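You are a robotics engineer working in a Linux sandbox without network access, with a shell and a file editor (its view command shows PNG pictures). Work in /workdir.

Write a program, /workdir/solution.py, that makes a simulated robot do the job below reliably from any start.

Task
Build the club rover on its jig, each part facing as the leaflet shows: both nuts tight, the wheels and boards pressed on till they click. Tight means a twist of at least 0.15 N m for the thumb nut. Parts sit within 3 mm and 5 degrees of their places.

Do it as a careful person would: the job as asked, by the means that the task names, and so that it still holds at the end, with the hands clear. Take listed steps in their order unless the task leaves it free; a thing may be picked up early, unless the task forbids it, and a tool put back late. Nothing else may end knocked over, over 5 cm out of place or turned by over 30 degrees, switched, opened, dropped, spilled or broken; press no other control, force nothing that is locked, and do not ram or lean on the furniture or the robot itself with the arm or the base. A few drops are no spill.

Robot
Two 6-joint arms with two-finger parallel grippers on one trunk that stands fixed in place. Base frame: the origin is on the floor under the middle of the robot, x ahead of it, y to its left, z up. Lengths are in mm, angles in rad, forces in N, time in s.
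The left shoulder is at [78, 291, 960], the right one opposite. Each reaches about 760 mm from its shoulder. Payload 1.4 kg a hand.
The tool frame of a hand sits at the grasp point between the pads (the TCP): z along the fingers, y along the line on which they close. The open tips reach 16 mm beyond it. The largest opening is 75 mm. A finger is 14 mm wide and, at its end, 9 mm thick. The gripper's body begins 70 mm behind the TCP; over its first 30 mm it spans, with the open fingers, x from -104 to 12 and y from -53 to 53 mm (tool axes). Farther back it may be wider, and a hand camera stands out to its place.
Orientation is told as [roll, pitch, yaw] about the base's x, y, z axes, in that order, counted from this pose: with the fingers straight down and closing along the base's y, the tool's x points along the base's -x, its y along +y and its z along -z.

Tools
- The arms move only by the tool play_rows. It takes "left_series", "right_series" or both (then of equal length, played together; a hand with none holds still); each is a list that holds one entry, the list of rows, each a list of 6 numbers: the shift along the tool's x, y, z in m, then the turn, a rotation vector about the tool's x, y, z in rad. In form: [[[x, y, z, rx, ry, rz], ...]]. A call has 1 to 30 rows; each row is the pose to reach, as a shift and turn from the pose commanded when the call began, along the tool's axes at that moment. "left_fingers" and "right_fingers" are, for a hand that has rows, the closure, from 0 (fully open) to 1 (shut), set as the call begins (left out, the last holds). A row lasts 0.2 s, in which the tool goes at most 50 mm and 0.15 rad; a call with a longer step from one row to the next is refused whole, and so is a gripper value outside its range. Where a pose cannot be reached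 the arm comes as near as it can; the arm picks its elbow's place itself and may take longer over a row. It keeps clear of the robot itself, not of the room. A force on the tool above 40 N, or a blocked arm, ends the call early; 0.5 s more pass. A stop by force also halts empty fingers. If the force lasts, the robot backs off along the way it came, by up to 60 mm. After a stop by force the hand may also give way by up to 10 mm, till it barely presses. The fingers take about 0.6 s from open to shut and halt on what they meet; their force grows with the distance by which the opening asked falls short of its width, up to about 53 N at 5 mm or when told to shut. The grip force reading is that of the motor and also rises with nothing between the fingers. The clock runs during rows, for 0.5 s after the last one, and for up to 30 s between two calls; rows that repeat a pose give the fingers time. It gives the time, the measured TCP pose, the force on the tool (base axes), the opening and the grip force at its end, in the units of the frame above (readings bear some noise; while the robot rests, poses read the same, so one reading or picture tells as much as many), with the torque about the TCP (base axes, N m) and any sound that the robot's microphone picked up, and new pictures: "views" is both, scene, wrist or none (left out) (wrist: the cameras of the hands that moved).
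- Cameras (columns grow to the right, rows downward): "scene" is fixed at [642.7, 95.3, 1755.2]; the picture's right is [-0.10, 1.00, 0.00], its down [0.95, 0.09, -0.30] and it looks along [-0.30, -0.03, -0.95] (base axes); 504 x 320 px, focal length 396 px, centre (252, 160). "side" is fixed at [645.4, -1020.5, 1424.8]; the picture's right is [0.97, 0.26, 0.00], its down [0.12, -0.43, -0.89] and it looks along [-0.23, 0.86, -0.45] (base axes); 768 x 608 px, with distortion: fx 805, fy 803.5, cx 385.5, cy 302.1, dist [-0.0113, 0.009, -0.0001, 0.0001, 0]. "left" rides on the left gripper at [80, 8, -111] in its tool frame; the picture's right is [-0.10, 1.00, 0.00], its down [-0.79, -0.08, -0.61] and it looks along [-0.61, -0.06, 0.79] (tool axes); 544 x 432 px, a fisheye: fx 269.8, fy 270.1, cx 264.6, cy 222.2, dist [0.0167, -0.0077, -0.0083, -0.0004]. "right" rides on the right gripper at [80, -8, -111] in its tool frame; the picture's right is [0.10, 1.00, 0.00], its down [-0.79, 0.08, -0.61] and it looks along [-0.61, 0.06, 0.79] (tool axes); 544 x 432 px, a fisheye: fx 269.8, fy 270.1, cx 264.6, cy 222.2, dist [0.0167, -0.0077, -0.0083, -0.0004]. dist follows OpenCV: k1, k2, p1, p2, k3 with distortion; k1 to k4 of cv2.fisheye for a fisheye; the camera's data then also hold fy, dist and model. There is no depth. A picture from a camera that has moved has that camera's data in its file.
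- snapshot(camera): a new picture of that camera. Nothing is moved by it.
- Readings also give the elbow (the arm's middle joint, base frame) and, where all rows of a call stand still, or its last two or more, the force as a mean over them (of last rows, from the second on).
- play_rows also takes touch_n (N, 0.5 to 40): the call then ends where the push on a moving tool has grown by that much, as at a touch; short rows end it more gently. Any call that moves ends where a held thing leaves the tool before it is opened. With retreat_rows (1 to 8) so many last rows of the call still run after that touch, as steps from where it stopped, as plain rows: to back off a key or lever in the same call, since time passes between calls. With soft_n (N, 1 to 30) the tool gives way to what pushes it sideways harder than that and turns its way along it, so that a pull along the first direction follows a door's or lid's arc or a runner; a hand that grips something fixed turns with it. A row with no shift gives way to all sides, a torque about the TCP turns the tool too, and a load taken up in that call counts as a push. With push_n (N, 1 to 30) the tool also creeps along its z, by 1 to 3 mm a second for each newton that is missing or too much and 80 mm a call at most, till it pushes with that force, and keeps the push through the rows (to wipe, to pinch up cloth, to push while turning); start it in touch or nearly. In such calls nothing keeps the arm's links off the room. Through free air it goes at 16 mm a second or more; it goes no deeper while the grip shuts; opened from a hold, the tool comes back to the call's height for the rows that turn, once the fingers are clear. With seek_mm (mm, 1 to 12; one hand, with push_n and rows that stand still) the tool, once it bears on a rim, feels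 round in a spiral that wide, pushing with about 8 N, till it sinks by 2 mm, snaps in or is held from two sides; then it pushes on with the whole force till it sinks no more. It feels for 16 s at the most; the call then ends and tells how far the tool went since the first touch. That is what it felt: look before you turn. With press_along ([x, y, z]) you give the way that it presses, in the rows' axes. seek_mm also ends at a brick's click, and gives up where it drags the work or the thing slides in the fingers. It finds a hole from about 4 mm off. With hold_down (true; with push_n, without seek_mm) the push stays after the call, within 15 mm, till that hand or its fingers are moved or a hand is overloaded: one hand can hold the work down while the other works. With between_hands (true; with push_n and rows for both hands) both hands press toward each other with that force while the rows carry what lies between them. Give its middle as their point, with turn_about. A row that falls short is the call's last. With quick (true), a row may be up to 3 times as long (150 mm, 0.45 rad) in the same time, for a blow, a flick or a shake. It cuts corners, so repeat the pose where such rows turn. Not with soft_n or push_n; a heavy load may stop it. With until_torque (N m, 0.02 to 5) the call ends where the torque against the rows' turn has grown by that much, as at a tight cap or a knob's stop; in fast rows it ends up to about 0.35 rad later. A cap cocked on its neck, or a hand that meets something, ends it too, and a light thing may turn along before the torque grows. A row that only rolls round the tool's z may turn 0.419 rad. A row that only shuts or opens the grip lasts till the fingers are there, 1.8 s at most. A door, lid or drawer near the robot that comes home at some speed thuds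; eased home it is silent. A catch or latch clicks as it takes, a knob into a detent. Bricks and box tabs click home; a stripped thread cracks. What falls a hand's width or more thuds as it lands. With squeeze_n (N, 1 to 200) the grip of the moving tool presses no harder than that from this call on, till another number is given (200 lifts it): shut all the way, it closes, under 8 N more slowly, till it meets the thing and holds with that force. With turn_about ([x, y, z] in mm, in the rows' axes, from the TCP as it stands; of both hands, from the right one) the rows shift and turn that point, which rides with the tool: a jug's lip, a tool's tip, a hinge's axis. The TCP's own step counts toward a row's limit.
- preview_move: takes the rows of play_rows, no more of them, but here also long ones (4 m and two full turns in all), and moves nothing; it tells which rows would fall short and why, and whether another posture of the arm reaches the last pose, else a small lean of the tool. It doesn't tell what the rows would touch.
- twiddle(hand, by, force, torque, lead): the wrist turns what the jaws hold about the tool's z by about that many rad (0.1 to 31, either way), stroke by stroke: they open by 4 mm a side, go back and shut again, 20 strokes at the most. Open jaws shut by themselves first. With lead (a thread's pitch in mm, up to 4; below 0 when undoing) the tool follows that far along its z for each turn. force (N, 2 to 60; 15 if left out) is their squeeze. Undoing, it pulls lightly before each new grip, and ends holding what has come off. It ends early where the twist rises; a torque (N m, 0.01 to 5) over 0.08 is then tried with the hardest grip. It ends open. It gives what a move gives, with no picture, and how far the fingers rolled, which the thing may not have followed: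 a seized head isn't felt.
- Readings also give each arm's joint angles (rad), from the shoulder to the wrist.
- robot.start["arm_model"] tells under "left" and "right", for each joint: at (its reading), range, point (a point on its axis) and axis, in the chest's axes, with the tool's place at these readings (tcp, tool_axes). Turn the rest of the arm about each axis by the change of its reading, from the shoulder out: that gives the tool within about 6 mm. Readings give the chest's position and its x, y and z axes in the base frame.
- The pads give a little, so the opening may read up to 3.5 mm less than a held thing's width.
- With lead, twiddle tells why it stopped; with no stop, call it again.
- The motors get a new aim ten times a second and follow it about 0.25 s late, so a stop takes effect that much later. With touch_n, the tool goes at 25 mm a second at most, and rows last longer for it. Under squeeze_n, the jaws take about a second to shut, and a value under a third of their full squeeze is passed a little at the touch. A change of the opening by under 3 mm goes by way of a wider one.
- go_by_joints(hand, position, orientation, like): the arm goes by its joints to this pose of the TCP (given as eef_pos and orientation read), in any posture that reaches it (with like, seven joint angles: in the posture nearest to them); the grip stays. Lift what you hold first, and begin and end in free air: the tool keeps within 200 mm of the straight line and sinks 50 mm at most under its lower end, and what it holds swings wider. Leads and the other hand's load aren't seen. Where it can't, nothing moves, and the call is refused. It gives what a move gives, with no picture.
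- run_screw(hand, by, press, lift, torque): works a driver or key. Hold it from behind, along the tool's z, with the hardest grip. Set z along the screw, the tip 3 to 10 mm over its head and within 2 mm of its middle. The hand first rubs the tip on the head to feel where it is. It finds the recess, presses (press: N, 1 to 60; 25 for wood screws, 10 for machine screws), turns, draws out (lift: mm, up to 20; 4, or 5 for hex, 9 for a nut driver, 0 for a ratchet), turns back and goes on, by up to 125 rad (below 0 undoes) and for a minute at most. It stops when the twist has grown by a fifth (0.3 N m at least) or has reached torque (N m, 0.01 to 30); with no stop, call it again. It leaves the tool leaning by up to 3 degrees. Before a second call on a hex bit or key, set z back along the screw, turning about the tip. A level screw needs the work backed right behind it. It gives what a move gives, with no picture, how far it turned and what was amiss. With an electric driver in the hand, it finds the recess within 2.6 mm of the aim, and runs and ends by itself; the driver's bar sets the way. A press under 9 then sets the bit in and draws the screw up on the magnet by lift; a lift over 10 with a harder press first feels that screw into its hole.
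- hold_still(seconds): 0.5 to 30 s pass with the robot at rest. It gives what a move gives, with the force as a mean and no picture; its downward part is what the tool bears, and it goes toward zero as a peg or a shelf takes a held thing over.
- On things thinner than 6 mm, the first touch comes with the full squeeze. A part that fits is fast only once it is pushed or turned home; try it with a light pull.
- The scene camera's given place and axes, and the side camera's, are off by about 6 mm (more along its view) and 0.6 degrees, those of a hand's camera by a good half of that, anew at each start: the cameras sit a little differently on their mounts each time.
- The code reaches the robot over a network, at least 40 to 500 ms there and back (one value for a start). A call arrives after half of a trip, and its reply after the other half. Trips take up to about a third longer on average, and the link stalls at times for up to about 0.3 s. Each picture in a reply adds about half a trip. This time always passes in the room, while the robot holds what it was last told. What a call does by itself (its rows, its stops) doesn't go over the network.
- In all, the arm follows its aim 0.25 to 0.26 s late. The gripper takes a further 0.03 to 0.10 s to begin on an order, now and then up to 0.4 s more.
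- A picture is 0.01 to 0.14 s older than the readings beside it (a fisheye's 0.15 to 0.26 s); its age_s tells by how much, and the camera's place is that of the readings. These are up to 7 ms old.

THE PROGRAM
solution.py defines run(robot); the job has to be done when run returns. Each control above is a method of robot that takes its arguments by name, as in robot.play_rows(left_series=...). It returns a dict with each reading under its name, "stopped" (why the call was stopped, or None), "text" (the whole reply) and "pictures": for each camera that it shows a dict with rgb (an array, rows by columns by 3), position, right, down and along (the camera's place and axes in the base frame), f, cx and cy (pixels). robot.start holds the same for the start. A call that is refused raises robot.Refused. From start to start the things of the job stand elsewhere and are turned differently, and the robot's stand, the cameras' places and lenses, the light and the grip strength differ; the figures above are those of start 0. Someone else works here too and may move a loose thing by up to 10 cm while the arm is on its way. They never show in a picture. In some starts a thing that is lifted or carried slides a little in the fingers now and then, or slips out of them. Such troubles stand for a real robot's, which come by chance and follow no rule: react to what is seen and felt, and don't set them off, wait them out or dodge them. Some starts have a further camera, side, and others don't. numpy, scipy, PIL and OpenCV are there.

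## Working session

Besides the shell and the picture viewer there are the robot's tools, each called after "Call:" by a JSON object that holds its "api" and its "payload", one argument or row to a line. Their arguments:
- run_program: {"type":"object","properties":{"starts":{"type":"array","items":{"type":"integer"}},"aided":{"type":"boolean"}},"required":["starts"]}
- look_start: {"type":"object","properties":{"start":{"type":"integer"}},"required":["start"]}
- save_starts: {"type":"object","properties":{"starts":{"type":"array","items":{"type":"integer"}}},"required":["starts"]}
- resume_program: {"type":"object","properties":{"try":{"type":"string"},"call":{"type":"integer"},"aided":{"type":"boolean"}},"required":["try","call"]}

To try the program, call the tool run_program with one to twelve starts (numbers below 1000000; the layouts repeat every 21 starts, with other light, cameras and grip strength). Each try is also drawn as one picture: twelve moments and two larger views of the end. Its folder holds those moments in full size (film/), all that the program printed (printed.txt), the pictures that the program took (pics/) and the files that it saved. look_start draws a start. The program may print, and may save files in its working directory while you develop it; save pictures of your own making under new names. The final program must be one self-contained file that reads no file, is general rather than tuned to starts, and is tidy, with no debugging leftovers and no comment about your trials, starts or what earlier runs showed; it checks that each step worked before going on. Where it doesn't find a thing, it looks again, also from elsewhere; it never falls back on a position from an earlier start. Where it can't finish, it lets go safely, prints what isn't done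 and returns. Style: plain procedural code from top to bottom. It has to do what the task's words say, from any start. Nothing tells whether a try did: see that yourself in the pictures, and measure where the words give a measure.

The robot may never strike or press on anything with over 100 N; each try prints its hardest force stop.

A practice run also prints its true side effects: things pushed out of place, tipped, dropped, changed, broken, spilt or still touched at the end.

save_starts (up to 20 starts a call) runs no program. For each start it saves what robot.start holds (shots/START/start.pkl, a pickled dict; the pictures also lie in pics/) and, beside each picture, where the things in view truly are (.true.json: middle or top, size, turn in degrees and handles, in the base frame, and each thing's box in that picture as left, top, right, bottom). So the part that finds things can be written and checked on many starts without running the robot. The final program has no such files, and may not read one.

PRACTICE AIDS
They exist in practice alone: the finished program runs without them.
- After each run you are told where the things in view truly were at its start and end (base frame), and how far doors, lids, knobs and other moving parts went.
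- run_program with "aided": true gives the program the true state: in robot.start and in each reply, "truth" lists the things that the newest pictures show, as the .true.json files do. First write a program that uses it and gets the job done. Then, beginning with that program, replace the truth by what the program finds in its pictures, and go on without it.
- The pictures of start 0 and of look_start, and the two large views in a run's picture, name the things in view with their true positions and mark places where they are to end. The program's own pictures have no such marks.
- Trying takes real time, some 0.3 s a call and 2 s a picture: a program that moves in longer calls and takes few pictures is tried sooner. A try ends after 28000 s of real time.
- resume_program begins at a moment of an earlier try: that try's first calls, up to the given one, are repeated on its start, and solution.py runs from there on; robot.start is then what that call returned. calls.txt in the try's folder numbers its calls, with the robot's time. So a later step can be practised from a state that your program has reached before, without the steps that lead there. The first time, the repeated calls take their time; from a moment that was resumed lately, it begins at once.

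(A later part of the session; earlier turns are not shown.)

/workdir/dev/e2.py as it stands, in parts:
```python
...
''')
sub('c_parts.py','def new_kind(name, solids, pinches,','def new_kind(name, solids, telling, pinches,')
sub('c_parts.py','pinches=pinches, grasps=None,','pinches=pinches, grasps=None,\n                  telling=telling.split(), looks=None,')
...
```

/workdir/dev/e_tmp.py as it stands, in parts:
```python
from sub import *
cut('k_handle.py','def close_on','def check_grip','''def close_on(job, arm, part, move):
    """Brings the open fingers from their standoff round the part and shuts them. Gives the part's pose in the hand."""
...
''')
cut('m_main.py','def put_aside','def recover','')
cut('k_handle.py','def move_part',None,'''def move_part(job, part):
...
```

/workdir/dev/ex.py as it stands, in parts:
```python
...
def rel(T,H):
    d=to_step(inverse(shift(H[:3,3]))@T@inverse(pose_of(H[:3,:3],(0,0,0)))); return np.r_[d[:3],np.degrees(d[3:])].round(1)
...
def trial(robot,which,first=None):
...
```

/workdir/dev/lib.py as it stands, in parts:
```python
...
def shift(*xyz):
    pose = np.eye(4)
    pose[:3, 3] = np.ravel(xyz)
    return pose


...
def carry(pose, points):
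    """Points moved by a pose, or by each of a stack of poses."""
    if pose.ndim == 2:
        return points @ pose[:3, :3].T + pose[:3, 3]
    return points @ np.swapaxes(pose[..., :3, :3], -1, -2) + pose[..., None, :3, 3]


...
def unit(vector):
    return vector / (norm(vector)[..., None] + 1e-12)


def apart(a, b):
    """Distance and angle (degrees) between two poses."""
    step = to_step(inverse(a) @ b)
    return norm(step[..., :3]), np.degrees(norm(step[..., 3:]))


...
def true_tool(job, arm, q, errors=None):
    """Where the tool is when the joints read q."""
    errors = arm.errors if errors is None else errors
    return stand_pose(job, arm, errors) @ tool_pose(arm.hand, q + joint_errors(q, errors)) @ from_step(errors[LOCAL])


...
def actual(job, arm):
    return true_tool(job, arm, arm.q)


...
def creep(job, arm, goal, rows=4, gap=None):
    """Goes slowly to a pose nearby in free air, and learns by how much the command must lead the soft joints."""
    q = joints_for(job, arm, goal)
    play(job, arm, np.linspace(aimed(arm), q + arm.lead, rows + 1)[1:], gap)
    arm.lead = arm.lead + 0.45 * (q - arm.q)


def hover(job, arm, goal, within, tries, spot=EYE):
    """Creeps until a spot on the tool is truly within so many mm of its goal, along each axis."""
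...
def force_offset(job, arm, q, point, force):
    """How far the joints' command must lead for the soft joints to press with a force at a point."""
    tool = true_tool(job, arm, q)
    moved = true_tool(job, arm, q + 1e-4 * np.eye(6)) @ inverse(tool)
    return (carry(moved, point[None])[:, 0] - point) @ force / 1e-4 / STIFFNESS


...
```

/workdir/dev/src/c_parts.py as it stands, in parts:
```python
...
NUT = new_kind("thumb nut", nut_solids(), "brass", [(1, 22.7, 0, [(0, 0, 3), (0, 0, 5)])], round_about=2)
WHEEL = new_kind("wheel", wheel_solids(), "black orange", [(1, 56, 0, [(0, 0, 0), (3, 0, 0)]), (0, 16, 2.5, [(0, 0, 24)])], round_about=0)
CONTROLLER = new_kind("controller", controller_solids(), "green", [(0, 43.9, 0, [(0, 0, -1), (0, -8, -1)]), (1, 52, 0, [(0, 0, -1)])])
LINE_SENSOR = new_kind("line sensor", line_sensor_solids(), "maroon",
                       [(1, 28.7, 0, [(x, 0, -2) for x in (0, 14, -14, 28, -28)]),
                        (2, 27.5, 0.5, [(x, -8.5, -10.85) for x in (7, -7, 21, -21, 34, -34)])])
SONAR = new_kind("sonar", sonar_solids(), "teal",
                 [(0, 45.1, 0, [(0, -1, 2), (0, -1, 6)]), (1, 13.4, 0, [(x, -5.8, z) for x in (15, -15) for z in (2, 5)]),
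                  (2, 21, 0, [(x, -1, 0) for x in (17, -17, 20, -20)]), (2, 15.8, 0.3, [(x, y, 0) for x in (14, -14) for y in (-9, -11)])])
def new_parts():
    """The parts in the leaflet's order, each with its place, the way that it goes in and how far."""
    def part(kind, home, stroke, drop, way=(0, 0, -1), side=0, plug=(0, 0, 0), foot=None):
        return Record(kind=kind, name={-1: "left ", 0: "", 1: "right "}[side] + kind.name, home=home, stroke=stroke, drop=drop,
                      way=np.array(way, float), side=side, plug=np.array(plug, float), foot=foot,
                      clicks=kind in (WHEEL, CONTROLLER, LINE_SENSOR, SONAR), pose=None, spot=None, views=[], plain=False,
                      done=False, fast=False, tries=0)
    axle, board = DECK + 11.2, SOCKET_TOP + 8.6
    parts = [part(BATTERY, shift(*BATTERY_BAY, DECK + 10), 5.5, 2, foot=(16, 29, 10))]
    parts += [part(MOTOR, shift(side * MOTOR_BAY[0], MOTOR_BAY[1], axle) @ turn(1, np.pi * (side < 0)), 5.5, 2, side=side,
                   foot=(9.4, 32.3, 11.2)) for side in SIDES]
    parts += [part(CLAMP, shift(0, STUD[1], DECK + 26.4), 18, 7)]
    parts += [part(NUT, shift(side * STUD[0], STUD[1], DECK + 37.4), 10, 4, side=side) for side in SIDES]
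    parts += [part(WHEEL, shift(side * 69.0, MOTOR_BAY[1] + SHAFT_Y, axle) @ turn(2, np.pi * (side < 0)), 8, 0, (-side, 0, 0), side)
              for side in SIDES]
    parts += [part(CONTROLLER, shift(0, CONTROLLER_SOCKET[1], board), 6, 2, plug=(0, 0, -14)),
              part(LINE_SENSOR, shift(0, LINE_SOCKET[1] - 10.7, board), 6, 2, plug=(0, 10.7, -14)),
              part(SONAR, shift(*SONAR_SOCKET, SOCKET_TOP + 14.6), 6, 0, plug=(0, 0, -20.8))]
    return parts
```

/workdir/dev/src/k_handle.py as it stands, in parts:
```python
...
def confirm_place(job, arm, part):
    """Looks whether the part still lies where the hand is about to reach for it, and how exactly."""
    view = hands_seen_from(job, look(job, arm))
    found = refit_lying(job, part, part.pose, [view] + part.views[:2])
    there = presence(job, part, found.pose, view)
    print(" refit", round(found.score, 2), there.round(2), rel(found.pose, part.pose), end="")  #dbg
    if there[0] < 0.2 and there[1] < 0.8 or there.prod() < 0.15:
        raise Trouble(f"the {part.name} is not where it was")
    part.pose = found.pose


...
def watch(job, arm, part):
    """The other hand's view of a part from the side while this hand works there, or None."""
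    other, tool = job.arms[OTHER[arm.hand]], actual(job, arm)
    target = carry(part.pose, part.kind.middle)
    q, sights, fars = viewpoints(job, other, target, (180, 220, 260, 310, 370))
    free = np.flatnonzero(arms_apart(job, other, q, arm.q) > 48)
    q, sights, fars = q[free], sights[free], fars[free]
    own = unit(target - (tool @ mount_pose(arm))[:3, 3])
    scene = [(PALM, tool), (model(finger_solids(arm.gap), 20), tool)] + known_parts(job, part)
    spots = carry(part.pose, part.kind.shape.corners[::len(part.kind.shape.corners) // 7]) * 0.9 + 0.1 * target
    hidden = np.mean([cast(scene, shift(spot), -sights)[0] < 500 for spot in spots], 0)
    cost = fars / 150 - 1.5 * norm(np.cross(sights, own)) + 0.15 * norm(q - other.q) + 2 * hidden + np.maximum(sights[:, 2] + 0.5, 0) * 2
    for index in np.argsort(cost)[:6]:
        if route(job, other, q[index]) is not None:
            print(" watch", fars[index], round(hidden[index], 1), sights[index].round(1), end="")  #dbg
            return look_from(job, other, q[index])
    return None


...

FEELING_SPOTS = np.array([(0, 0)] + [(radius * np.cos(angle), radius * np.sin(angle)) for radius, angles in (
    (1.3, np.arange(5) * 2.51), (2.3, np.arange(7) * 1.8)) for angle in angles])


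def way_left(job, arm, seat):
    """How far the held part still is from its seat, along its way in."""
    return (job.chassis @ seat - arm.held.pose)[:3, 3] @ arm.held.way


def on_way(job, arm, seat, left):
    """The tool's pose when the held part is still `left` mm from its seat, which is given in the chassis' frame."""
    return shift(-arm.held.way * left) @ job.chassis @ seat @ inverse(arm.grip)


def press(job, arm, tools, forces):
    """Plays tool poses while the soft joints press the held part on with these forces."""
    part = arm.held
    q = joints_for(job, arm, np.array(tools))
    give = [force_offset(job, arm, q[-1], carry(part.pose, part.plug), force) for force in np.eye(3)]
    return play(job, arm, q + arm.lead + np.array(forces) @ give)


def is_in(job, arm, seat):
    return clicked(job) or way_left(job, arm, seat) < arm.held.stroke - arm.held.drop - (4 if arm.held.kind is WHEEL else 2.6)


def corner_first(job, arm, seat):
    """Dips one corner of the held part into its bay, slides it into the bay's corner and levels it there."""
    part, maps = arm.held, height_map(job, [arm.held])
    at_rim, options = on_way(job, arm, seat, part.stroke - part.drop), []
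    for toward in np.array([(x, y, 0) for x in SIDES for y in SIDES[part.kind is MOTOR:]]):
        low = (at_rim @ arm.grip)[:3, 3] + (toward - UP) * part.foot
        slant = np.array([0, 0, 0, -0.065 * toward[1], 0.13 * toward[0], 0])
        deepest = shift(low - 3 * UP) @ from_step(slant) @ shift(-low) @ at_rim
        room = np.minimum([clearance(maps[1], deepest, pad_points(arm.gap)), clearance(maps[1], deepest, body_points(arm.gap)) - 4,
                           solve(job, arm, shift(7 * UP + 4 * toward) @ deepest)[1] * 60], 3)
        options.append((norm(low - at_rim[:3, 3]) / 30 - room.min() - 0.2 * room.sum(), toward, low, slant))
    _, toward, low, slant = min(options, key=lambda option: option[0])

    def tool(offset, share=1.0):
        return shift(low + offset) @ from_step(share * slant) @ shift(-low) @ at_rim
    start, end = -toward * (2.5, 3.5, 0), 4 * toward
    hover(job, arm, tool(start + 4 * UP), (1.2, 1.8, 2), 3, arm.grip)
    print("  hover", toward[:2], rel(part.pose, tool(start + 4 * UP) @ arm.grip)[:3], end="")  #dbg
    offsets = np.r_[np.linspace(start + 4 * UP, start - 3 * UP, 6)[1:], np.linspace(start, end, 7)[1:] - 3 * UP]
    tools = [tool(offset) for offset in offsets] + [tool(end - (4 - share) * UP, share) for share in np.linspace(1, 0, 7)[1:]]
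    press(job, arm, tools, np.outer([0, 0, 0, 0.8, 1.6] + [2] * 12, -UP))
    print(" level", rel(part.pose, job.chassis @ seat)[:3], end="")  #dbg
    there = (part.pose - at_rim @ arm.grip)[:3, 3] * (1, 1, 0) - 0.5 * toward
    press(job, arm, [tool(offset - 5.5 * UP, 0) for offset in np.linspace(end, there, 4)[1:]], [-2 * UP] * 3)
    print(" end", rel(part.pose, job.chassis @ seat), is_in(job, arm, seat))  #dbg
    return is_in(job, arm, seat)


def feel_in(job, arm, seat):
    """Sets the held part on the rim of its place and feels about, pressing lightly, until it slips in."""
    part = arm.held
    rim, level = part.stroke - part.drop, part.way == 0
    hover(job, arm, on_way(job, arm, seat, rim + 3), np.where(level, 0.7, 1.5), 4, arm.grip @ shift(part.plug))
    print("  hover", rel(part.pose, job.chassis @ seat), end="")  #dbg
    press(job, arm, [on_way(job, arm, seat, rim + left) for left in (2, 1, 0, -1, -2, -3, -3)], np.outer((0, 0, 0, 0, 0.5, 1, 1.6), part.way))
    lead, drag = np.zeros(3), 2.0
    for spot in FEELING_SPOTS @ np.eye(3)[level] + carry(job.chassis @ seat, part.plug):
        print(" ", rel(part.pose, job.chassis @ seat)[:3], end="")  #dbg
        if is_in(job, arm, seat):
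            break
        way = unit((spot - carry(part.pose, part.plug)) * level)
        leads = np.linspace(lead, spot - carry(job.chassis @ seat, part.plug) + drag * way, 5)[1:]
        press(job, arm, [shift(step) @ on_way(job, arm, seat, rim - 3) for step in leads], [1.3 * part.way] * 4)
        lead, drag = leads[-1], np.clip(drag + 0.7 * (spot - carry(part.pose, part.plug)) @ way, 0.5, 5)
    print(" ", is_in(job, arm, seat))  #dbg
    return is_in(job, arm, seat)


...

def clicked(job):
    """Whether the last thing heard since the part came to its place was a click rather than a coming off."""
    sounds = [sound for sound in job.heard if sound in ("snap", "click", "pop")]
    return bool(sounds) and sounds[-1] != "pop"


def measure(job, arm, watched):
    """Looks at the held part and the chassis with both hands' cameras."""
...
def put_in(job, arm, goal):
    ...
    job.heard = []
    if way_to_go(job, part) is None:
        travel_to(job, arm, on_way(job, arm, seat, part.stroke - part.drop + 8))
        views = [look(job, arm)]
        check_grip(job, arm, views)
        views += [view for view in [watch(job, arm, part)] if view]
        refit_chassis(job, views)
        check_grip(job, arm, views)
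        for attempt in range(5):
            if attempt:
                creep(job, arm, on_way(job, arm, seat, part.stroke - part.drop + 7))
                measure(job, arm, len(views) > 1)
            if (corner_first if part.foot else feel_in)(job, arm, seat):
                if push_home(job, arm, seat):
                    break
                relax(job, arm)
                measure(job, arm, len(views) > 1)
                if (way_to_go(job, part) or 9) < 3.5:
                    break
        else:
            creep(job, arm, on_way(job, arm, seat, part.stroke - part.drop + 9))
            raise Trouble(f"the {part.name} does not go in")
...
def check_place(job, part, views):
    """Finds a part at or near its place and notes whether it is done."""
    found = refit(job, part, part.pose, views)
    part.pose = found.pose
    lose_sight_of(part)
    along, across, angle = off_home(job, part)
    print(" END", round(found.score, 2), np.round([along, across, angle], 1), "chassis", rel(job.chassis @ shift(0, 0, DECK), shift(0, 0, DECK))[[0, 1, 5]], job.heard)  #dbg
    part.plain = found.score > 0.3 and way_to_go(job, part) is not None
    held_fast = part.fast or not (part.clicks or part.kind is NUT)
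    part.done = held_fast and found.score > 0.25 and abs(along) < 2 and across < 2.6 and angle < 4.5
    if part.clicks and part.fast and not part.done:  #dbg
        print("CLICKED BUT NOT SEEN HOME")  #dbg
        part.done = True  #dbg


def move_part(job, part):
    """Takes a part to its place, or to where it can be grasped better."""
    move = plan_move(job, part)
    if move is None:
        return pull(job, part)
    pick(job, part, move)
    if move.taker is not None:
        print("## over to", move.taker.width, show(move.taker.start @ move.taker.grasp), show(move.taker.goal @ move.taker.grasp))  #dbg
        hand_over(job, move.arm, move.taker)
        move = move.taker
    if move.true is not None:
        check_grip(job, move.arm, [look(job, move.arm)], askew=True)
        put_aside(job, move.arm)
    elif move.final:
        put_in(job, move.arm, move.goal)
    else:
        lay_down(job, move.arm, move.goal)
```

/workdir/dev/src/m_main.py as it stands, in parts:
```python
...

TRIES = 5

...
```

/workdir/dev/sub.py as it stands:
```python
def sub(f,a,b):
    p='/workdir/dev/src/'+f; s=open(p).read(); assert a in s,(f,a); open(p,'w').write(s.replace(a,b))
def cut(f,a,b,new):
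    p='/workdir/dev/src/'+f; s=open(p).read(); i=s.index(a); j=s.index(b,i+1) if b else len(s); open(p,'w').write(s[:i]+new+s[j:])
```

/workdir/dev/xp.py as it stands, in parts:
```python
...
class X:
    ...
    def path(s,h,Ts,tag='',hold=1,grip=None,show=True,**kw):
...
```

View /workdir/v/a.png

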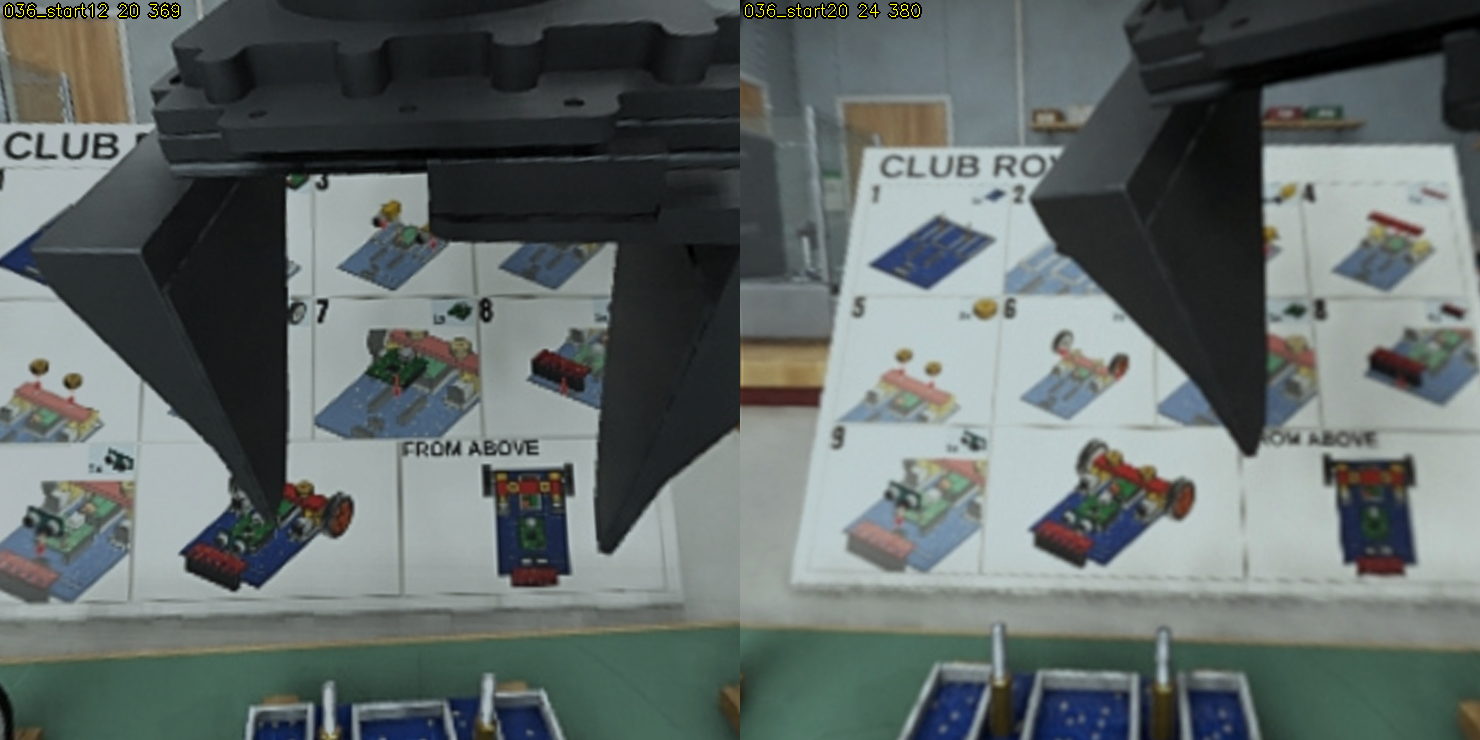

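```bash
cd /workdir/dev; cat sub.py; python3 - <<'E'
from sub import *
cut('k_handle.py','def is_in(job','def corner_first','''def is_in(job, arm, seat):
    return clicked(job) or way_left(job, arm, seat) < arm.held.stroke - arm.held.drop - arm.held.sink


''')
cut('k_handle.py','def feel_in(job','def clicked(job)','''def feel_in(job, arm, seat, aside):
    """Sets the held part on the rim of its place, a little `aside`, and feels about, pressing lightly, until it slips in."""
    part = arm.held
    rim, level = part.stroke - part.drop, part.way == 0
    aim = shift(aside @ np.eye(3)[level]) @ seat
    hover(job, arm, on_way(job, arm, aim, rim + 3), np.where(level, 0.7, 1.5), 4, arm.grip @ shift(part.plug))
    print("  hover", rel(part.pose, job.chassis @ seat), end="")  #dbg
    press(job, arm, [on_way(job, arm, aim, rim + left) for left in (2, 1, 0, -1, -2, -3, -3)], np.outer((0, 0, 0, 0, 0.5, 1, 1.6), part.way))
    lead, drag = np.zeros(3), 2.0
    for spot in FEELING_SPOTS @ np.eye(3)[level] + carry(job.chassis @ seat, part.plug):
        print(" ", rel(part.pose, job.chassis @ seat)[:3], end="")  #dbg
        if is_in(job, arm, seat):
            break
        way = unit((spot - carry(part.pose, part.plug)) * level)
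        leads = np.linspace(lead, spot - carry(job.chassis @ seat, part.plug) + drag * way, 5)[1:]
        press(job, arm, [shift(step) @ on_way(job, arm, seat, rim - 3) for step in leads], [1.3 * part.way] * 4)
        lead, drag = leads[-1], np.clip(drag + 0.7 * (spot - carry(part.pose, part.plug)) @ way, 0.5, 5)
    print(" ", is_in(job, arm, seat))  #dbg
    return is_in(job, arm, seat)


def push_home(job, arm, seat):
    """Presses the held part home; a part that should click is pressed harder until it does. Tells whether it is home."""
    part = arm.held
    yielding = force_offset(job, arm, arm.q, carry(part.pose, part.plug), part.way)
    most = MOST_LEAD / apart(actual(job, arm), true_tool(job, arm, arm.q + yielding))[0]
    for force in np.unique(np.minimum(part.forces, most)):
        if clicked(job):
            break
        aside = (part.pose - job.chassis @ seat)[:3, 3] * (part.way == 0)
        goal = shift(0.7 * aside) @ on_way(job, arm, seat, -part.drop if part.clicks else 0)
        press(job, arm, [goal] * 3, np.outer((0.7, 0.85, 1), force * part.way))
        print("  push", round(force, 1), rel(part.pose, job.chassis @ seat)[:3], *job.heard, end="")  #dbg
    print()  #dbg
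    return clicked(job) or not part.clicks


''')
sub('k_handle.py','''FEELING_SPOTS = np.array([(0, 0)] + [(radius * np.cos(angle), radius * np.sin(angle)) for radius, angles in (
    (1.3, np.arange(5) * 2.51), (2.3, np.arange(7) * 1.8)) for angle in angles])
''','''MOST_LEAD = 70.0
FEELING_SPOTS = np.array([(radius * np.cos(2.4 * n), radius * np.sin(2.4 * n)) for n, radius in enumerate((0, 1.2, 1.2, 1.4, 1.6, 2, 2.3, 2.3))])
''')
sub('k_handle.py','''        for attempt in range(5):
            if attempt:
                creep(job, arm, on_way(job, arm, seat, part.stroke - part.drop + 7))
                measure(job, arm, len(views) > 1)
            if (corner_first if part.foot else feel_in)(job, arm, seat):
''','''        for attempt, aside in enumerate(FEELING_SPOTS[[0, 0, 1, 2, 0, 3, 4]]):
            if attempt:
                creep(job, arm, on_way(job, arm, seat, part.stroke - part.drop + 7))
                measure(job, arm, len(views) > 1)
            if corner_first(job, arm, seat) if part.foot else feel_in(job, arm, seat, aside):
''')
sub('k_handle.py','''np.maximum(sights[:, 2] + 0.5, 0) * 2''','''3 * np.abs(sights[:, 2] + 0.6)''')
sub('k_handle.py','''    if there[0] < 0.2 and there[1] < 0.8 or there.prod() < 0.15:''','''    if there[0] < 0.2 and there[1] < 0.8 or there[0] < 0.36 and there.prod() < 0.15:''')
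cut('k_handle.py','    held_fast = part.fast','def move_part','''    if part.clicks:
        part.done = part.fast
    else:
        part.done = (part.fast or part.kind is not NUT) and found.score > 0.25 and abs(along) < 2 and across < 2.6 and angle < 4.5
    if part.done and part.clicks:
        part.pose = job.chassis @ part.home


''')
sub('c_parts.py','''    def part(kind, home, stroke, drop, way=(0, 0, -1), side=0, plug=(0, 0, 0), foot=None):''','''    def part(kind, home, stroke, drop, sink=2.6, forces=(2,), way=(0, 0, -1), side=0, plug=(0, 0, 0), foot=None):''')
sub('c_parts.py','''stroke=stroke, drop=drop,
                      way=np.array(way, float), side=side, plug=np.array(plug, float), foot=foot,
                      clicks=kind in (WHEEL, CONTROLLER, LINE_SENSOR, SONAR), pose''','''stroke=stroke, drop=drop,
                      sink=sink, forces=forces, way=np.array(way, float), side=side, plug=np.array(plug, float), foot=foot,
                      clicks=len(forces) > 1, pose''')
sub('c_parts.py','''8, 0, (-side, 0, 0), side)
''','''8, 0, 4, (2, 3.5, 5, 7),
                   (-side, 0, 0), side)
''')
sub('c_parts.py','''6, 2, plug=(0, 0, -14))''','''6, 2, forces=(2, 4, 7, 10), plug=(0, 0, -14))''')
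sub('c_parts.py','''6, 2, plug=(0, 10.7, -14))''','''6, 2, forces=(2, 4, 7, 10), plug=(0, 10.7, -14))''')
sub('c_parts.py','''6, 0, plug=(0, 0, -20.8))''','''6, 0, -1.5, (4, 7.5, 10.5, 13), plug=(0, 0, -20.8))''')
sub('m_main.py','TRIES = 5','TRIES = 6')
E
python3 build.py; cat build.py; cat > /workdir/solution.py <<'E'
import sys; sys.path.insert(0,'/workdir/dev')
from ex import *
def run(robot): trial(robot,[10])
E
```

```text
def sub(f,a,b):
    p='/workdir/dev/src/'+f; s=open(p).read(); assert a in s,(f,a); open(p,'w').write(s.replace(a,b))
def cut(f,a,b,new):
    p='/workdir/dev/src/'+f; s=open(p).read(); i=s.index(a); j=s.index(b,i+1) if b else len(s); open(p,'w').write(s[:i]+new+s[j:])
import glob
open('/workdir/dev/lib.py','w').write(''.join(open(f).read() for f in sorted(glob.glob('/workdir/dev/src/*.py'))))
```

Call:
{"api": "run_program", "payload": {
  "starts": [12,2,5,7]
}}

```text
start 12: the program ran to its end; ended at 218 s after 99 calls; force stops 0; side effects: none; picture: runs/037_start12/film.png
truly, at the start (base frame, mm): battery holder middle [517.0, 147.0, 760.0], turned 92.0 degrees; gear motor middle [451.0, 86.0, 761.0], turned 83.0 degrees; gear motor middle [451.0, -227.0, 761.0], turned 94.0 degrees; motor clamp middle [446.0, 190.0, 762.0], turned -90.0 degrees; thumb nut middle [349.0, 78.0, 748.0], turned -1.0 degrees; thumb nut middle [514.0, 66.0, 757.0], turned -159.0 degrees; drive wheel middle [590.0, 90.0, 778.0], turned 180.0 degrees; drive wheel middle [589.0, -230.0, 778.0], turned 0.0 degrees; controller board middle [658.0, -332.0, 762.0], turned 147.0 degrees; line sensor middle [377.0, -408.0, 762.0], turned 125.0 degrees; sonar module middle [403.0, -208.0, 758.0], turned 75.0 degrees; rover chassis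 middle [525.0, -70.0, 787.0], turned -90.0 degrees; green work board middle [516.0, -70.0, 757.0], turned -90.0 degrees; black banana plug middle [620.0, 438.0, 746.0], turned 112.0 degrees; yellow banana plug middle [620.0, 414.0, 746.0], turned 91.0 degrees; black banana plug middle [620.0, 478.0, 746.0], turned 91.0 degrees
truly, at the end (base frame, mm): battery holder middle [517.0, 147.0, 760.0], turned 92.0 degrees; gear motor middle [451.0, 86.0, 761.0], turned 83.0 degrees; gear motor middle [451.0, -227.0, 761.0], turned 96.0 degrees; motor clamp middle [446.0, 190.0, 762.0], turned -90.0 degrees; thumb nut middle [349.0, 77.0, 748.0], turned -1.0 degrees; thumb nut middle [514.0, 66.0, 757.0], turned -159.0 degrees; drive wheel middle [590.0, 90.0, 778.0], turned 180.0 degrees; drive wheel middle [590.0, -230.0, 778.0], turned 0.0 degrees; controller board middle [658.0, -332.0, 762.0], turned 147.0 degrees; line sensor middle [377.0, -408.0, 762.0], turned 125.0 degrees; sonar module middle [463.0, -70.0, 792.0], turned -90.0 degrees; rover chassis middle [525.0, -70.0, 787.0], turned -90.0 degrees; green work board middle [516.0, -70.0, 757.0], turned -90.0 degrees; rover leaflet middle [794.0, -36.0, 873.0], turned -92.0 degrees; brown mailer front wall middle [564.0, -70.0, 436.0], turned to 0.0 degrees (shut 90.0, open 0.0); brown mailer right front ear middle [565.0, -180.0, 436.0], turned to -0.0 degrees (shut 90.0, open 0.0)
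truly, parts that move: brown mailer right front ear turns from 90 (shut) to 0 (open) degrees: -0 at the start, -0 to -0 on the way, -0 at the end; brown mailer front wall turns from 90 (shut) to 0 (open) degrees: 0 at the start, 0 to 0 on the way, 0 at the end; brown mailer left front ear turns from 90 (shut) to 0 (open) degrees: -0 at the start, -0 to -0 on the way, -0 at the end
CKPT 0 28 t 57.8
## sonar right 21.0 cY t10@-15 cY t36@-159 7.3 t 57.8
 refit 0.56 [0.65 3.56] [ 0.2 -0.  -0.  -0.  -0.  -0. ] close [-0.1  0.  -0.3] gap 19.7 21.0
## over to 13.4 cZ t68@56 cY t50@0
 grip 0.6 187 [ 0.8 -0.1 -1.  -0.2 -2.  -0.6]
 offered 0.51 100 [ 4.2  3.1 -1.2 -0.9  0.4 -0.3]
 offered 0.55 89 [ 0.6 -0.3 -1.   0.8  1.6 -0.7]
 close [0.1 0.1 0.8] gap 11.8 13.4
 grip 0.54 64 [-0.8 -0.4  0.2  0.1  0.2  0.3]
 grip 0.43 69 [ 0.5 -0.5 -1.8  0.3 -2.1  0.1]
 watch 260 0.0 [-0.8 -0.  -0.5] grip 0.45 193 [ 1.8  1.  -3.7 -0.6  1.3 -0.5]
  hover [ 0.7  0.2  8.7  0.1 -0.1 -0. ]  [-0.5  0.3  5.3]  True
  push 4.0 [ 0.1 -0.5  4.5]  push 7.5 [-1.4  0.8  3.9]  push 9.4 [-1.3  0.5  2.9]
 grip 0.45 183 [ 1.8 -0.2 -1.7 -0.5  0.8 -0.5]
 grip 0.47 180 [ 0.1  0.  -0.1  0.1  0.3 -0.4]
  hover [ 0.5  0.1  8.6 -0.  -0.  -0. ]  [-0.  -0.9  5.2]  True
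  push 4.0 [-0.1 -1.   3.2]  push 7.5 [-1.  -1.3  0.9]  push 9.4 [-1.6 -1.8 -0.8]
 grip 0.47 174 [ 0.  -0.1 -0.1  0.4 -0.1  0.4]
 END 0.44 [2.6 1.4 2. ] chassis [0.2 0.2 0.1] []
## sonar right 45.1 cX t15@83 cX t15@90 0.3 t 189.2
 refit 0.49 [0.5  1.95] [-1.2  1.  -1.1 -2.5  1.4  0.2] close [ 0.2 -1.   1. ] gap 43.6 45.1
  push 4.0 [0.5 0.1 0.6]  push 7.5 [ 0.2 -0.3 -0.8] >> 94 ['heard: snap']   push 10.5 [ 0.5 -0.5 -3.3] snap
 END 0.52 [-1.6  1.   2. ] chassis [ 0.   0.4 -0. ] ['snap']
CKPT 11 99 t 217.1
DONE [('sonar', True)] t 217.1

start 2: the program ran to its end; ended at 151 s after 72 calls; force stops 0; side effects: none; picture: runs/037_start2/film.png
truly, at the start (base frame, mm): battery holder middle [597.0, 331.0, 760.0], turned 14.0 degrees; gear motor middle [451.0, 136.0, 761.0], turned 84.0 degrees; gear motor middle [450.0, -177.0, 761.0], turned 96.0 degrees; motor clamp middle [446.0, 240.0, 762.0], turned -90.0 degrees; thumb nut middle [367.0, 11.0, 757.0], turned 96.0 degrees; thumb nut middle [525.0, 365.0, 747.0], turned -70.0 degrees; drive wheel middle [590.0, 140.0, 778.0], turned 180.0 degrees; drive wheel middle [590.0, -180.0, 778.0], turned 0.0 degrees; controller board middle [363.0, -268.0, 762.0], turned -73.0 degrees; line sensor middle [425.0, -361.0, 762.0], turned -46.0 degrees; sonar module middle [559.0, -425.0, 747.0], turned -5.0 degrees; rover chassis middle [525.0, -20.0, 787.0], turned -90.0 degrees; green work board middle [516.0, -20.0, 757.0], turned -90.0 degrees; yellow banana plug middle [620.0, 424.0, 746.0], turned -95.0 degrees; yellow banana plug middle [620.0, 464.0, 746.0], turned 91.0 degrees; red banana plug middle [620.0, 400.0, 746.0], turned 117.0 degrees
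truly, at the end (base frame, mm): battery holder middle [597.0, 331.0, 760.0], turned 14.0 degrees; gear motor middle [451.0, 136.0, 761.0], turned 84.0 degrees; gear motor middle [450.0, -177.0, 761.0], turned 96.0 degrees; motor clamp middle [446.0, 240.0, 762.0], turned -90.0 degrees; thumb nut middle [367.0, 11.0, 757.0], turned 96.0 degrees; thumb nut middle [525.0, 365.0, 747.0], turned -70.0 degrees; drive wheel middle [590.0, 140.0, 778.0], turned 180.0 degrees; drive wheel middle [590.0, -180.0, 778.0], turned 0.0 degrees; controller board middle [363.0, -268.0, 762.0], turned -73.0 degrees; line sensor middle [425.0, -361.0, 762.0], turned -46.0 degrees; sonar module middle [463.0, -21.0, 792.0], turned -89.0 degrees; rover chassis middle [525.0, -20.0, 787.0], turned -90.0 degrees; green work board middle [516.0, -20.0, 757.0], turned -90.0 degrees; rover leaflet middle [815.0, 44.0, 873.0], turned -89.0 degrees; red banana plug middle [620.0, 360.0, 746.0], turned 94.0 degrees
CKPT 0 30 t 51.7
## sonar right 15.8 cX t41@77 cX t51@141 10.2 t 51.7
 refit 0.56 [0.49 0.85] [ 0.1 -0.  -0.   0.  -0.  -0.2] close [-0.1 -0.8  0.4] gap 13.6 15.8
## over to 13.4 cZ t47@29 cY t20@0
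 grip 0.42 173 [ 1.4  0.5  0.6 -0.2  1.1 -0.9]
 offered 0.49 116 [ 0.7 -0.3 -0.3 -0.5  1.4 -0.1]
 offered 0.47 133 [-0.5 -0.2  0.1  0.7 -1.  -0.5]
 close [-0.4 -0.5 -0.2] gap 11.5 13.4
 grip 0.42 110 [-0.4  0.2  0.3 -0.2 -0.9 -0.3]
 grip 0.47 140 [ 1.3 -0.4  2.7  0.7 -3.1  0.6]
 watch 310 0.1 [-0.4  0.8 -0.5] grip 0.47 481 [ 0.3  1.1 -1.  -0.3  0.1  0.3]
  hover [-0.2 -0.9  8.4 -0.2  0.1 -0.2]  [ 0.8 -0.3  4.2]  True
  push 4.0 [ 1.  -0.7  3.2]  push 7.5 [ 0.4 -0.4  0.9] >> 66 ['heard: snap']   push 10.5 [ 0.6 -0.7 -2.5] snap
 END 0.54 [-0.1  0.3  0.7] chassis [-0.1  0.5  0.1] ['snap']
CKPT 11 72 t 150.8
DONE [('sonar', True)] t 150.8

start 5: the program ran to its end; ended at 206 s after 93 calls; force stops 0; side effects: none; picture: runs/037_start5/film.png
truly, at the start (base frame, mm): battery holder middle [567.0, 204.0, 760.0], turned -41.0 degrees; gear motor middle [451.0, 36.0, 761.0], turned 83.0 degrees; gear motor middle [450.0, -277.0, 761.0], turned 96.0 degrees; motor clamp middle [446.0, 140.0, 762.0], turned -90.0 degrees; thumb nut middle [684.0, 161.0, 749.0], turned -41.0 degrees; thumb nut middle [377.0, 182.0, 757.0], turned -153.0 degrees; drive wheel middle [590.0, 40.0, 778.0], turned 180.0 degrees; drive wheel middle [589.0, -280.0, 778.0], turned 0.0 degrees; controller board middle [364.0, -209.0, 762.0], turned -48.0 degrees; line sensor middle [676.0, -430.0, 762.0], turned -94.0 degrees; sonar module middle [496.0, -459.0, 758.0], turned 158.0 degrees; black banana plug middle [620.0, 428.0, 746.0], turned 91.0 degrees; black banana plug middle [620.0, 388.0, 746.0], turned 112.0 degrees; yellow banana plug middle [620.0, 364.0, 746.0], turned 91.0 degrees; yellow banana plug middle [620.0, 324.0, 746.0], turned -95.0 degrees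; red banana plug middle [620.0, 300.0, 746.0], turned 117.0 degrees
truly, at the end (base frame, mm): battery holder middle [567.0, 204.0, 760.0], turned -41.0 degrees; gear motor middle [451.0, 36.0, 761.0], turned 83.0 degrees; gear motor middle [450.0, -277.0, 761.0], turned 96.0 degrees; motor clamp middle [446.0, 140.0, 762.0], turned -90.0 degrees; thumb nut middle [684.0, 161.0, 749.0], turned -41.0 degrees; thumb nut middle [377.0, 182.0, 757.0], turned -153.0 degrees; drive wheel middle [590.0, 40.0, 778.0], turned 180.0 degrees; drive wheel middle [589.0, -280.0, 778.0], turned 0.0 degrees; controller board middle [364.0, -209.0, 762.0], turned -48.0 degrees; line sensor middle [676.0, -430.0, 762.0], turned -94.0 degrees; sonar module middle [463.0, -121.0, 792.0], turned -91.0 degrees; rover chassis middle [525.0, -120.0, 787.0], turned -90.0 degrees; green work board middle [516.0, -120.0, 757.0], turned -90.0 degrees; rover leaflet middle [796.0, -126.0, 873.0], turned -92.0 degrees; red banana plug middle [620.0, 260.0, 746.0], turned 94.0 degrees; red banana plug middle [620.0, 300.0, 746.0], turned 117.0 degrees
CKPT 0 30 t 56.8
## sonar right 45.1 cY t0@-143 cX t0@-120 10.4 t 56.8
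 refit 0.5 [0.43 2.77] [-0.2  0.1 -0.   0.  -0.   0.5] close [-0.3  0.9 -0.5] gap 43.3 45.1
 grip 0.5 201 [ 2.  -0.1  3.4  0.2  0.3  0. ]
 closely sonar [ -88. -117.  758.] [0.47 2.68 1.73]
## sonar left 21.0 cY t40@-30 cY t65@21 5.6 t 123.5
 refit 0.47 [0.56 1.2 ] [ 0.2  0.2 -0.2 -0.  -0.   0.1] close [ 0.6 -0.2 -0.5] gap 19.7 21.0
## over to 13.4 cZ t55@160 cY t30@180
 grip 0.47 139 [-1.6  0.4 -0.7  0.1 -0.8  0. ]
 offered 0.57 77 [ 1.1  0.1  2.9 -0.1 -0.6 -0.5]
 offered 0.45 72 [-0.5  0.4 -0.5 -0.6  0.2 -0.3]
 close [-0.7  0.3 -1.3] gap 11.6 13.4
 grip 0.47 64 [0.3 0.5 0.2 0.2 0.7 0.3]
 grip 0.58 70 [-0.6 -0.9  1.8 -0.2 -1.9 -1.1]
 watch 260 0.0 [ 0.8 -0.  -0.5] grip 0.52 182 [-1.2  1.3 -1.7 -0.2  3.3 -0.2]
  hover [ 0.3  0.1  9.8  0.1  0.4 -0.1]  [0.4 0.5 5. ]  True
  push 4.0 [0.7 0.5 3.8]  push 7.5 [1.4 0.4 2.4]  push 10.5 [1.2 0.1 1.4] >> 87 ['heard: snap']   push 13.0 [ 1.  -1.2 -4.7] snap
 END 0.5 [-0.8  0.6  4. ] chassis [0.1 0.3 0. ] ['snap']
CKPT 11 93 t 205.3
DONE [('sonar', True)] t 205.3

start 7: the program ran to its end; ended at 196 s after 82 calls; force stops 0; side effects: none; picture: runs/037_start7/film.png
truly, at the start (base frame, mm): battery holder middle [315.0, 240.0, 760.0], turned 142.0 degrees; gear motor middle [401.0, 286.0, 761.0], turned 86.0 degrees; gear motor middle [400.0, -27.0, 761.0], turned 94.0 degrees; motor clamp middle [396.0, 390.0, 762.0], turned -90.0 degrees; thumb nut middle [600.0, 313.0, 757.0], turned -58.0 degrees; thumb nut middle [324.0, 458.0, 757.0], turned 0.0 degrees; drive wheel middle [540.0, 290.0, 778.0], turned 180.0 degrees; drive wheel middle [540.0, -30.0, 778.0], turned 0.0 degrees; controller board middle [642.0, -131.0, 762.0], turned -70.0 degrees; line sensor middle [340.0, -97.0,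 762.0], turned 49.0 degrees; sonar module middle [583.0, -61.0, 758.0], turned -98.0 degrees; rover chassis middle [475.0, 130.0, 787.0], turned -90.0 degrees; green work board middle [466.0, 130.0, 757.0], turned -90.0 degrees; knurled nut middle [569.0, -295.0, 757.0], turned 180.0 degrees; red banana plug middle [570.0, 510.0, 746.0], turned 94.0 degrees
truly, at the end (base frame, mm): battery holder middle [315.0, 240.0, 760.0], turned 142.0 degrees; gear motor middle [401.0, 286.0, 761.0], turned 87.0 degrees; gear motor middle [401.0, -27.0, 761.0], turned 93.0 degrees; motor clamp middle [396.0, 390.0, 762.0], turned -90.0 degrees; thumb nut middle [600.0, 313.0, 757.0], turned -58.0 degrees; thumb nut middle [324.0, 458.0, 757.0], turned 0.0 degrees; drive wheel middle [540.0, 290.0, 778.0], turned 180.0 degrees; drive wheel middle [540.0, -30.0, 778.0], turned 0.0 degrees; controller board middle [642.0, -131.0, 762.0], turned -70.0 degrees; line sensor middle [340.0, -97.0, 762.0], turned 49.0 degrees; sonar module middle [413.0, 130.0, 792.0], turned -90.0 degrees; rover chassis middle [475.0, 130.0, 787.0], turned -90.0 degrees; green work board middle [466.0, 130.0, 757.0], turned -90.0 degrees; rover leaflet middle [762.0, 149.0, 873.0], turned -93.0 degrees; red banana plug middle [570.0, 510.0, 746.0], turned 94.0 degrees; knurled nut middle [569.0, -295.0, 757.0], turned 180.0 degrees
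 find right thumb nut [-328. -152.  760.] [0.42 0.87 1.01]
 find right thumb nut [-156.  -76.  760.] [0.32 0.17 1.03]
 find right thumb nut [152. -80. 760.] [0.27 0.17 1.45]
 closely right thumb nut [-328. -152.  760.] [0.6  1.89 1.24]
CKPT 0 33 t 93.1
 closely sonar [191. 108. 758.] [0.42 1.58 1.45]
## sonar right 21.0 cY t35@172 cY t64@160 7.0 t 102.4
 refit 0.42 [0.52 0.91] [ 0.1  0.1 -0.1 -0.   0.   0.2] close [-2.9  2.5  2.8] gap 19.5 21.0
## over to 13.4 cZ t53@14 cY t35@0
 grip 0.49 161 [-1.6 -0.3  1.1  0.1  1.1  0.1]
 offered 0.41 102 [-0.6  5.  -0.9 -1.1  1.9 -0.7]
 offered 0.35 96 [ 1.  -1.3 -0.7 -1.3  0.5  0.9]
 close [0.6 1.  0.5] gap 12.1 13.4
 grip 0.3 76 [-0.6 -0.5  0.3 -0.3 -0.1 -1.2]
 grip 0.59 75 [ 0.2  0.6 -0.6 -0.1  0.6  0.5]
 watch 260 0.0 [-0.8 -0.  -0.5] grip 0.58 206 [ 0.8 -0.4 -1.9  0.5  0.1  0.4]
  hover [-0.6  0.2  8.4 -0.3  0.1  0.1]  [-0.9  1.   4.7]  True
  push 4.0 [-1.2  0.4  2.8]  push 7.5 [-1.7  0.   0.1]  push 10.5 [-1.5 -0.6 -2.6] >> 76 ['heard: snap']   push 13.0 [-2.1 -0.7 -4.6] snap
 END 0.49 [-0.6  0.6  0.9] chassis [-0.   0.2  0.1] ['snap']
CKPT 11 82 t 195.1
DONE [('sonar', True)] t 195.1
```

```bash
cat > /workdir/solution.py <<'E'
import sys; sys.path.insert(0,'/workdir/dev')
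from ex import *
def run(robot):
    import io, contextlib
    with open('log.txt','w') as f, contextlib.redirect_stdout(f): job=trial(robot,range(11))
    print(''.join(l for l in open('log.txt') if 'again' in l or 'GAVE' in l or 'DONE' in l or 'Error' in l)[-1500:])
E
```

```text
(no output)
```

Call:
{"api": "run_program", "payload": {
  "starts": [12,7]
}}

```text
start 12: the program ran to its end; ended at 1287 s after 566 calls; force stops 0; side effects: none; picture: runs/038_start12/film.png
truly, at the start (base frame, mm): battery holder middle [517.0, 147.0, 760.0], turned 92.0 degrees; gear motor middle [451.0, 86.0, 761.0], turned 83.0 degrees; gear motor middle [451.0, -227.0, 761.0], turned 94.0 degrees; motor clamp middle [446.0, 190.0, 762.0], turned -90.0 degrees; thumb nut middle [349.0, 78.0, 748.0], turned -1.0 degrees; thumb nut middle [514.0, 66.0, 757.0], turned -159.0 degrees; drive wheel middle [590.0, 90.0, 778.0], turned 180.0 degrees; drive wheel middle [589.0, -230.0, 778.0], turned 0.0 degrees; controller board middle [658.0, -332.0, 762.0], turned 147.0 degrees; line sensor middle [377.0, -408.0, 762.0], turned 125.0 degrees; sonar module middle [403.0, -208.0, 758.0], turned 75.0 degrees; rover chassis middle [525.0, -70.0, 787.0], turned -90.0 degrees; green work board middle [516.0, -70.0, 757.0], turned -90.0 degrees; black banana plug middle [620.0, 438.0, 746.0], turned 112.0 degrees; yellow banana plug middle [620.0, 414.0, 746.0], turned 91.0 degrees; black banana plug middle [620.0, 478.0, 746.0], turned 91.0 degrees
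truly, at the end (base frame, mm): battery holder middle [574.0, -70.0, 784.0], turned 90.0 degrees; gear motor middle [573.0, -17.0, 785.0], turned 89.0 degrees; gear motor middle [572.0, -123.0, 785.0], turned 91.0 degrees; motor clamp middle [581.0, -70.0, 800.0], turned -91.0 degrees; thumb nut middle [582.0, -43.0, 811.0], turned -21.0 degrees; thumb nut middle [582.0, -97.0, 811.0], turned 153.0 degrees; drive wheel middle [593.0, 0.0, 785.0], turned 177.0 degrees; drive wheel middle [593.0, -140.0, 785.0], turned 4.0 degrees; controller board middle [506.0, -70.0, 789.0], turned -90.0 degrees; line sensor middle [436.0, -70.0, 779.0], turned -90.0 degrees; sonar module middle [463.0, -70.0, 792.0], turned -90.0 degrees; rover chassis middle [526.0, -70.0, 787.0], turned -90.0 degrees; green work board middle [516.0, -70.0, 757.0], turned -90.0 degrees; rover leaflet middle [794.0, -36.0, 873.0], turned -92.0 degrees; brown mailer front wall middle [564.0, -70.0, 436.0], turned to 0.0 degrees (shut 90.0, open 0.0); red banana plug middle [620.0, 310.0, 746.0], turned 94.0 degrees
truly, parts that move: brown mailer front wall turns from 90 (shut) to 0 (open) degrees: 0 at the start, 0 to 0 on the way, 0 at the end; brown mailer right front ear turns from 90 (shut) to 0 (open) degrees: -0 at the start, -0 to -0 on the way, -0 at the end; brown mailer left front ear turns from 90 (shut) to 0 (open) degrees: -0 at the start, -0 to -0 on the way, -0 at the end
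 [114 0.12 g21.5 z-0.3] >> 156 ['right hand out of reach, approached as far as the arm can: row 1 (row 1: the arm would meet the other arm; short by 10.0 mm and 0.035 rad)'] the right arm was stopped: right hand out of reach, approached as far as the arm can: row 1 (row 1: the arm would meet the other arm; short by 10.0 mm and 0.035 rad); trying again
 >> 272 ['right hand out of reach, approached as far as the arm can: row 16 (row 16: the arm would meet the other arm; short by 2.0 mm and 0.175 rad)'] the right arm was stopped: right hand out of reach, approached as far as the arm can: row 16 (row 16: the arm would meet the other arm; short by 2.0 mm and 0.175 rad); trying again
 >> 288 ['right hand out of reach, approached as far as the arm can: row 15 (row 15: the arm would meet the other arm; short by 2.0 mm and 0.157 rad)'] the right arm was stopped: right hand out of reach, approached as far as the arm can: row 15 (row 15: the arm would meet the other arm; short by 2.0 mm and 0.157 rad); trying again
DONE [('battery ', np.True_), ('left mot', np.True_), ('right mo', np.True_), ('clamp', np.True_), ('left thu', np.True_), ('right th', np.True_), ('left whe', True), ('right wh', True), ('controll', True), ('line sen', True), ('sonar', True)] t 1285.7

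start 7: the program ran to its end; ended at 1112 s after 476 calls; force stops 0; side effects: none; picture: runs/038_start7/film.png
truly, at the start (base frame, mm): battery holder middle [315.0, 240.0, 760.0], turned 142.0 degrees; gear motor middle [401.0, 286.0, 761.0], turned 86.0 degrees; gear motor middle [400.0, -27.0, 761.0], turned 94.0 degrees; motor clamp middle [396.0, 390.0, 762.0], turned -90.0 degrees; thumb nut middle [600.0, 313.0, 757.0], turned -58.0 degrees; thumb nut middle [324.0, 458.0, 757.0], turned 0.0 degrees; drive wheel middle [540.0, 290.0, 778.0], turned 180.0 degrees; drive wheel middle [540.0, -30.0, 778.0], turned 0.0 degrees; controller board middle [642.0, -131.0, 762.0], turned -70.0 degrees; line sensor middle [340.0, -97.0, 762.0], turned 49.0 degrees; sonar module middle [583.0, -61.0, 758.0], turned -98.0 degrees; rover chassis middle [475.0, 130.0, 787.0], turned -90.0 degrees; green work board middle [466.0, 130.0, 757.0], turned -90.0 degrees; knurled nut middle [569.0, -295.0, 757.0], turned 180.0 degrees; red banana plug middle [570.0, 510.0, 746.0], turned 94.0 degrees
truly, at the end (base frame, mm): battery holder middle [522.0, 130.0, 784.0], turned 90.0 degrees; gear motor middle [521.0, 183.0, 785.0], turned 90.0 degrees; gear motor middle [521.0, 77.0, 785.0], turned 90.0 degrees; motor clamp middle [530.0, 130.0, 800.0], turned -88.0 degrees; thumb nut middle [530.0, 103.0, 811.0], turned -141.0 degrees; thumb nut middle [530.0, 157.0, 811.0], turned 112.0 degrees; drive wheel middle [541.0, 200.0, 785.0], turned 13.0 degrees; drive wheel middle [541.0, 60.0, 785.0], turned 154.0 degrees; controller board middle [454.0, 130.0, 789.0], turned -90.0 degrees; line sensor middle [385.0, 130.0, 779.0], turned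 -90.0 degrees; sonar module middle [412.0, 130.0, 792.0], turned -89.0 degrees; rover chassis middle [474.0, 130.0, 787.0], turned -90.0 degrees; green work board middle [466.0, 130.0, 757.0], turned -90.0 degrees; rover leaflet middle [762.0, 149.0, 873.0], turned -93.0 degrees; knurled nut middle [569.0, -295.0, 757.0], turned 180.0 degrees; red banana plug middle [570.0, 510.0, 746.0], turned 94.0 degrees
DONE [('battery ', np.True_), ('left mot', np.True_), ('right mo', np.True_), ('clamp', np.True_), ('left thu', np.True_), ('right th', np.True_), ('left whe', True), ('right wh', True), ('controll', True), ('line sen', True), ('sonar', True)] t 1110.8
```

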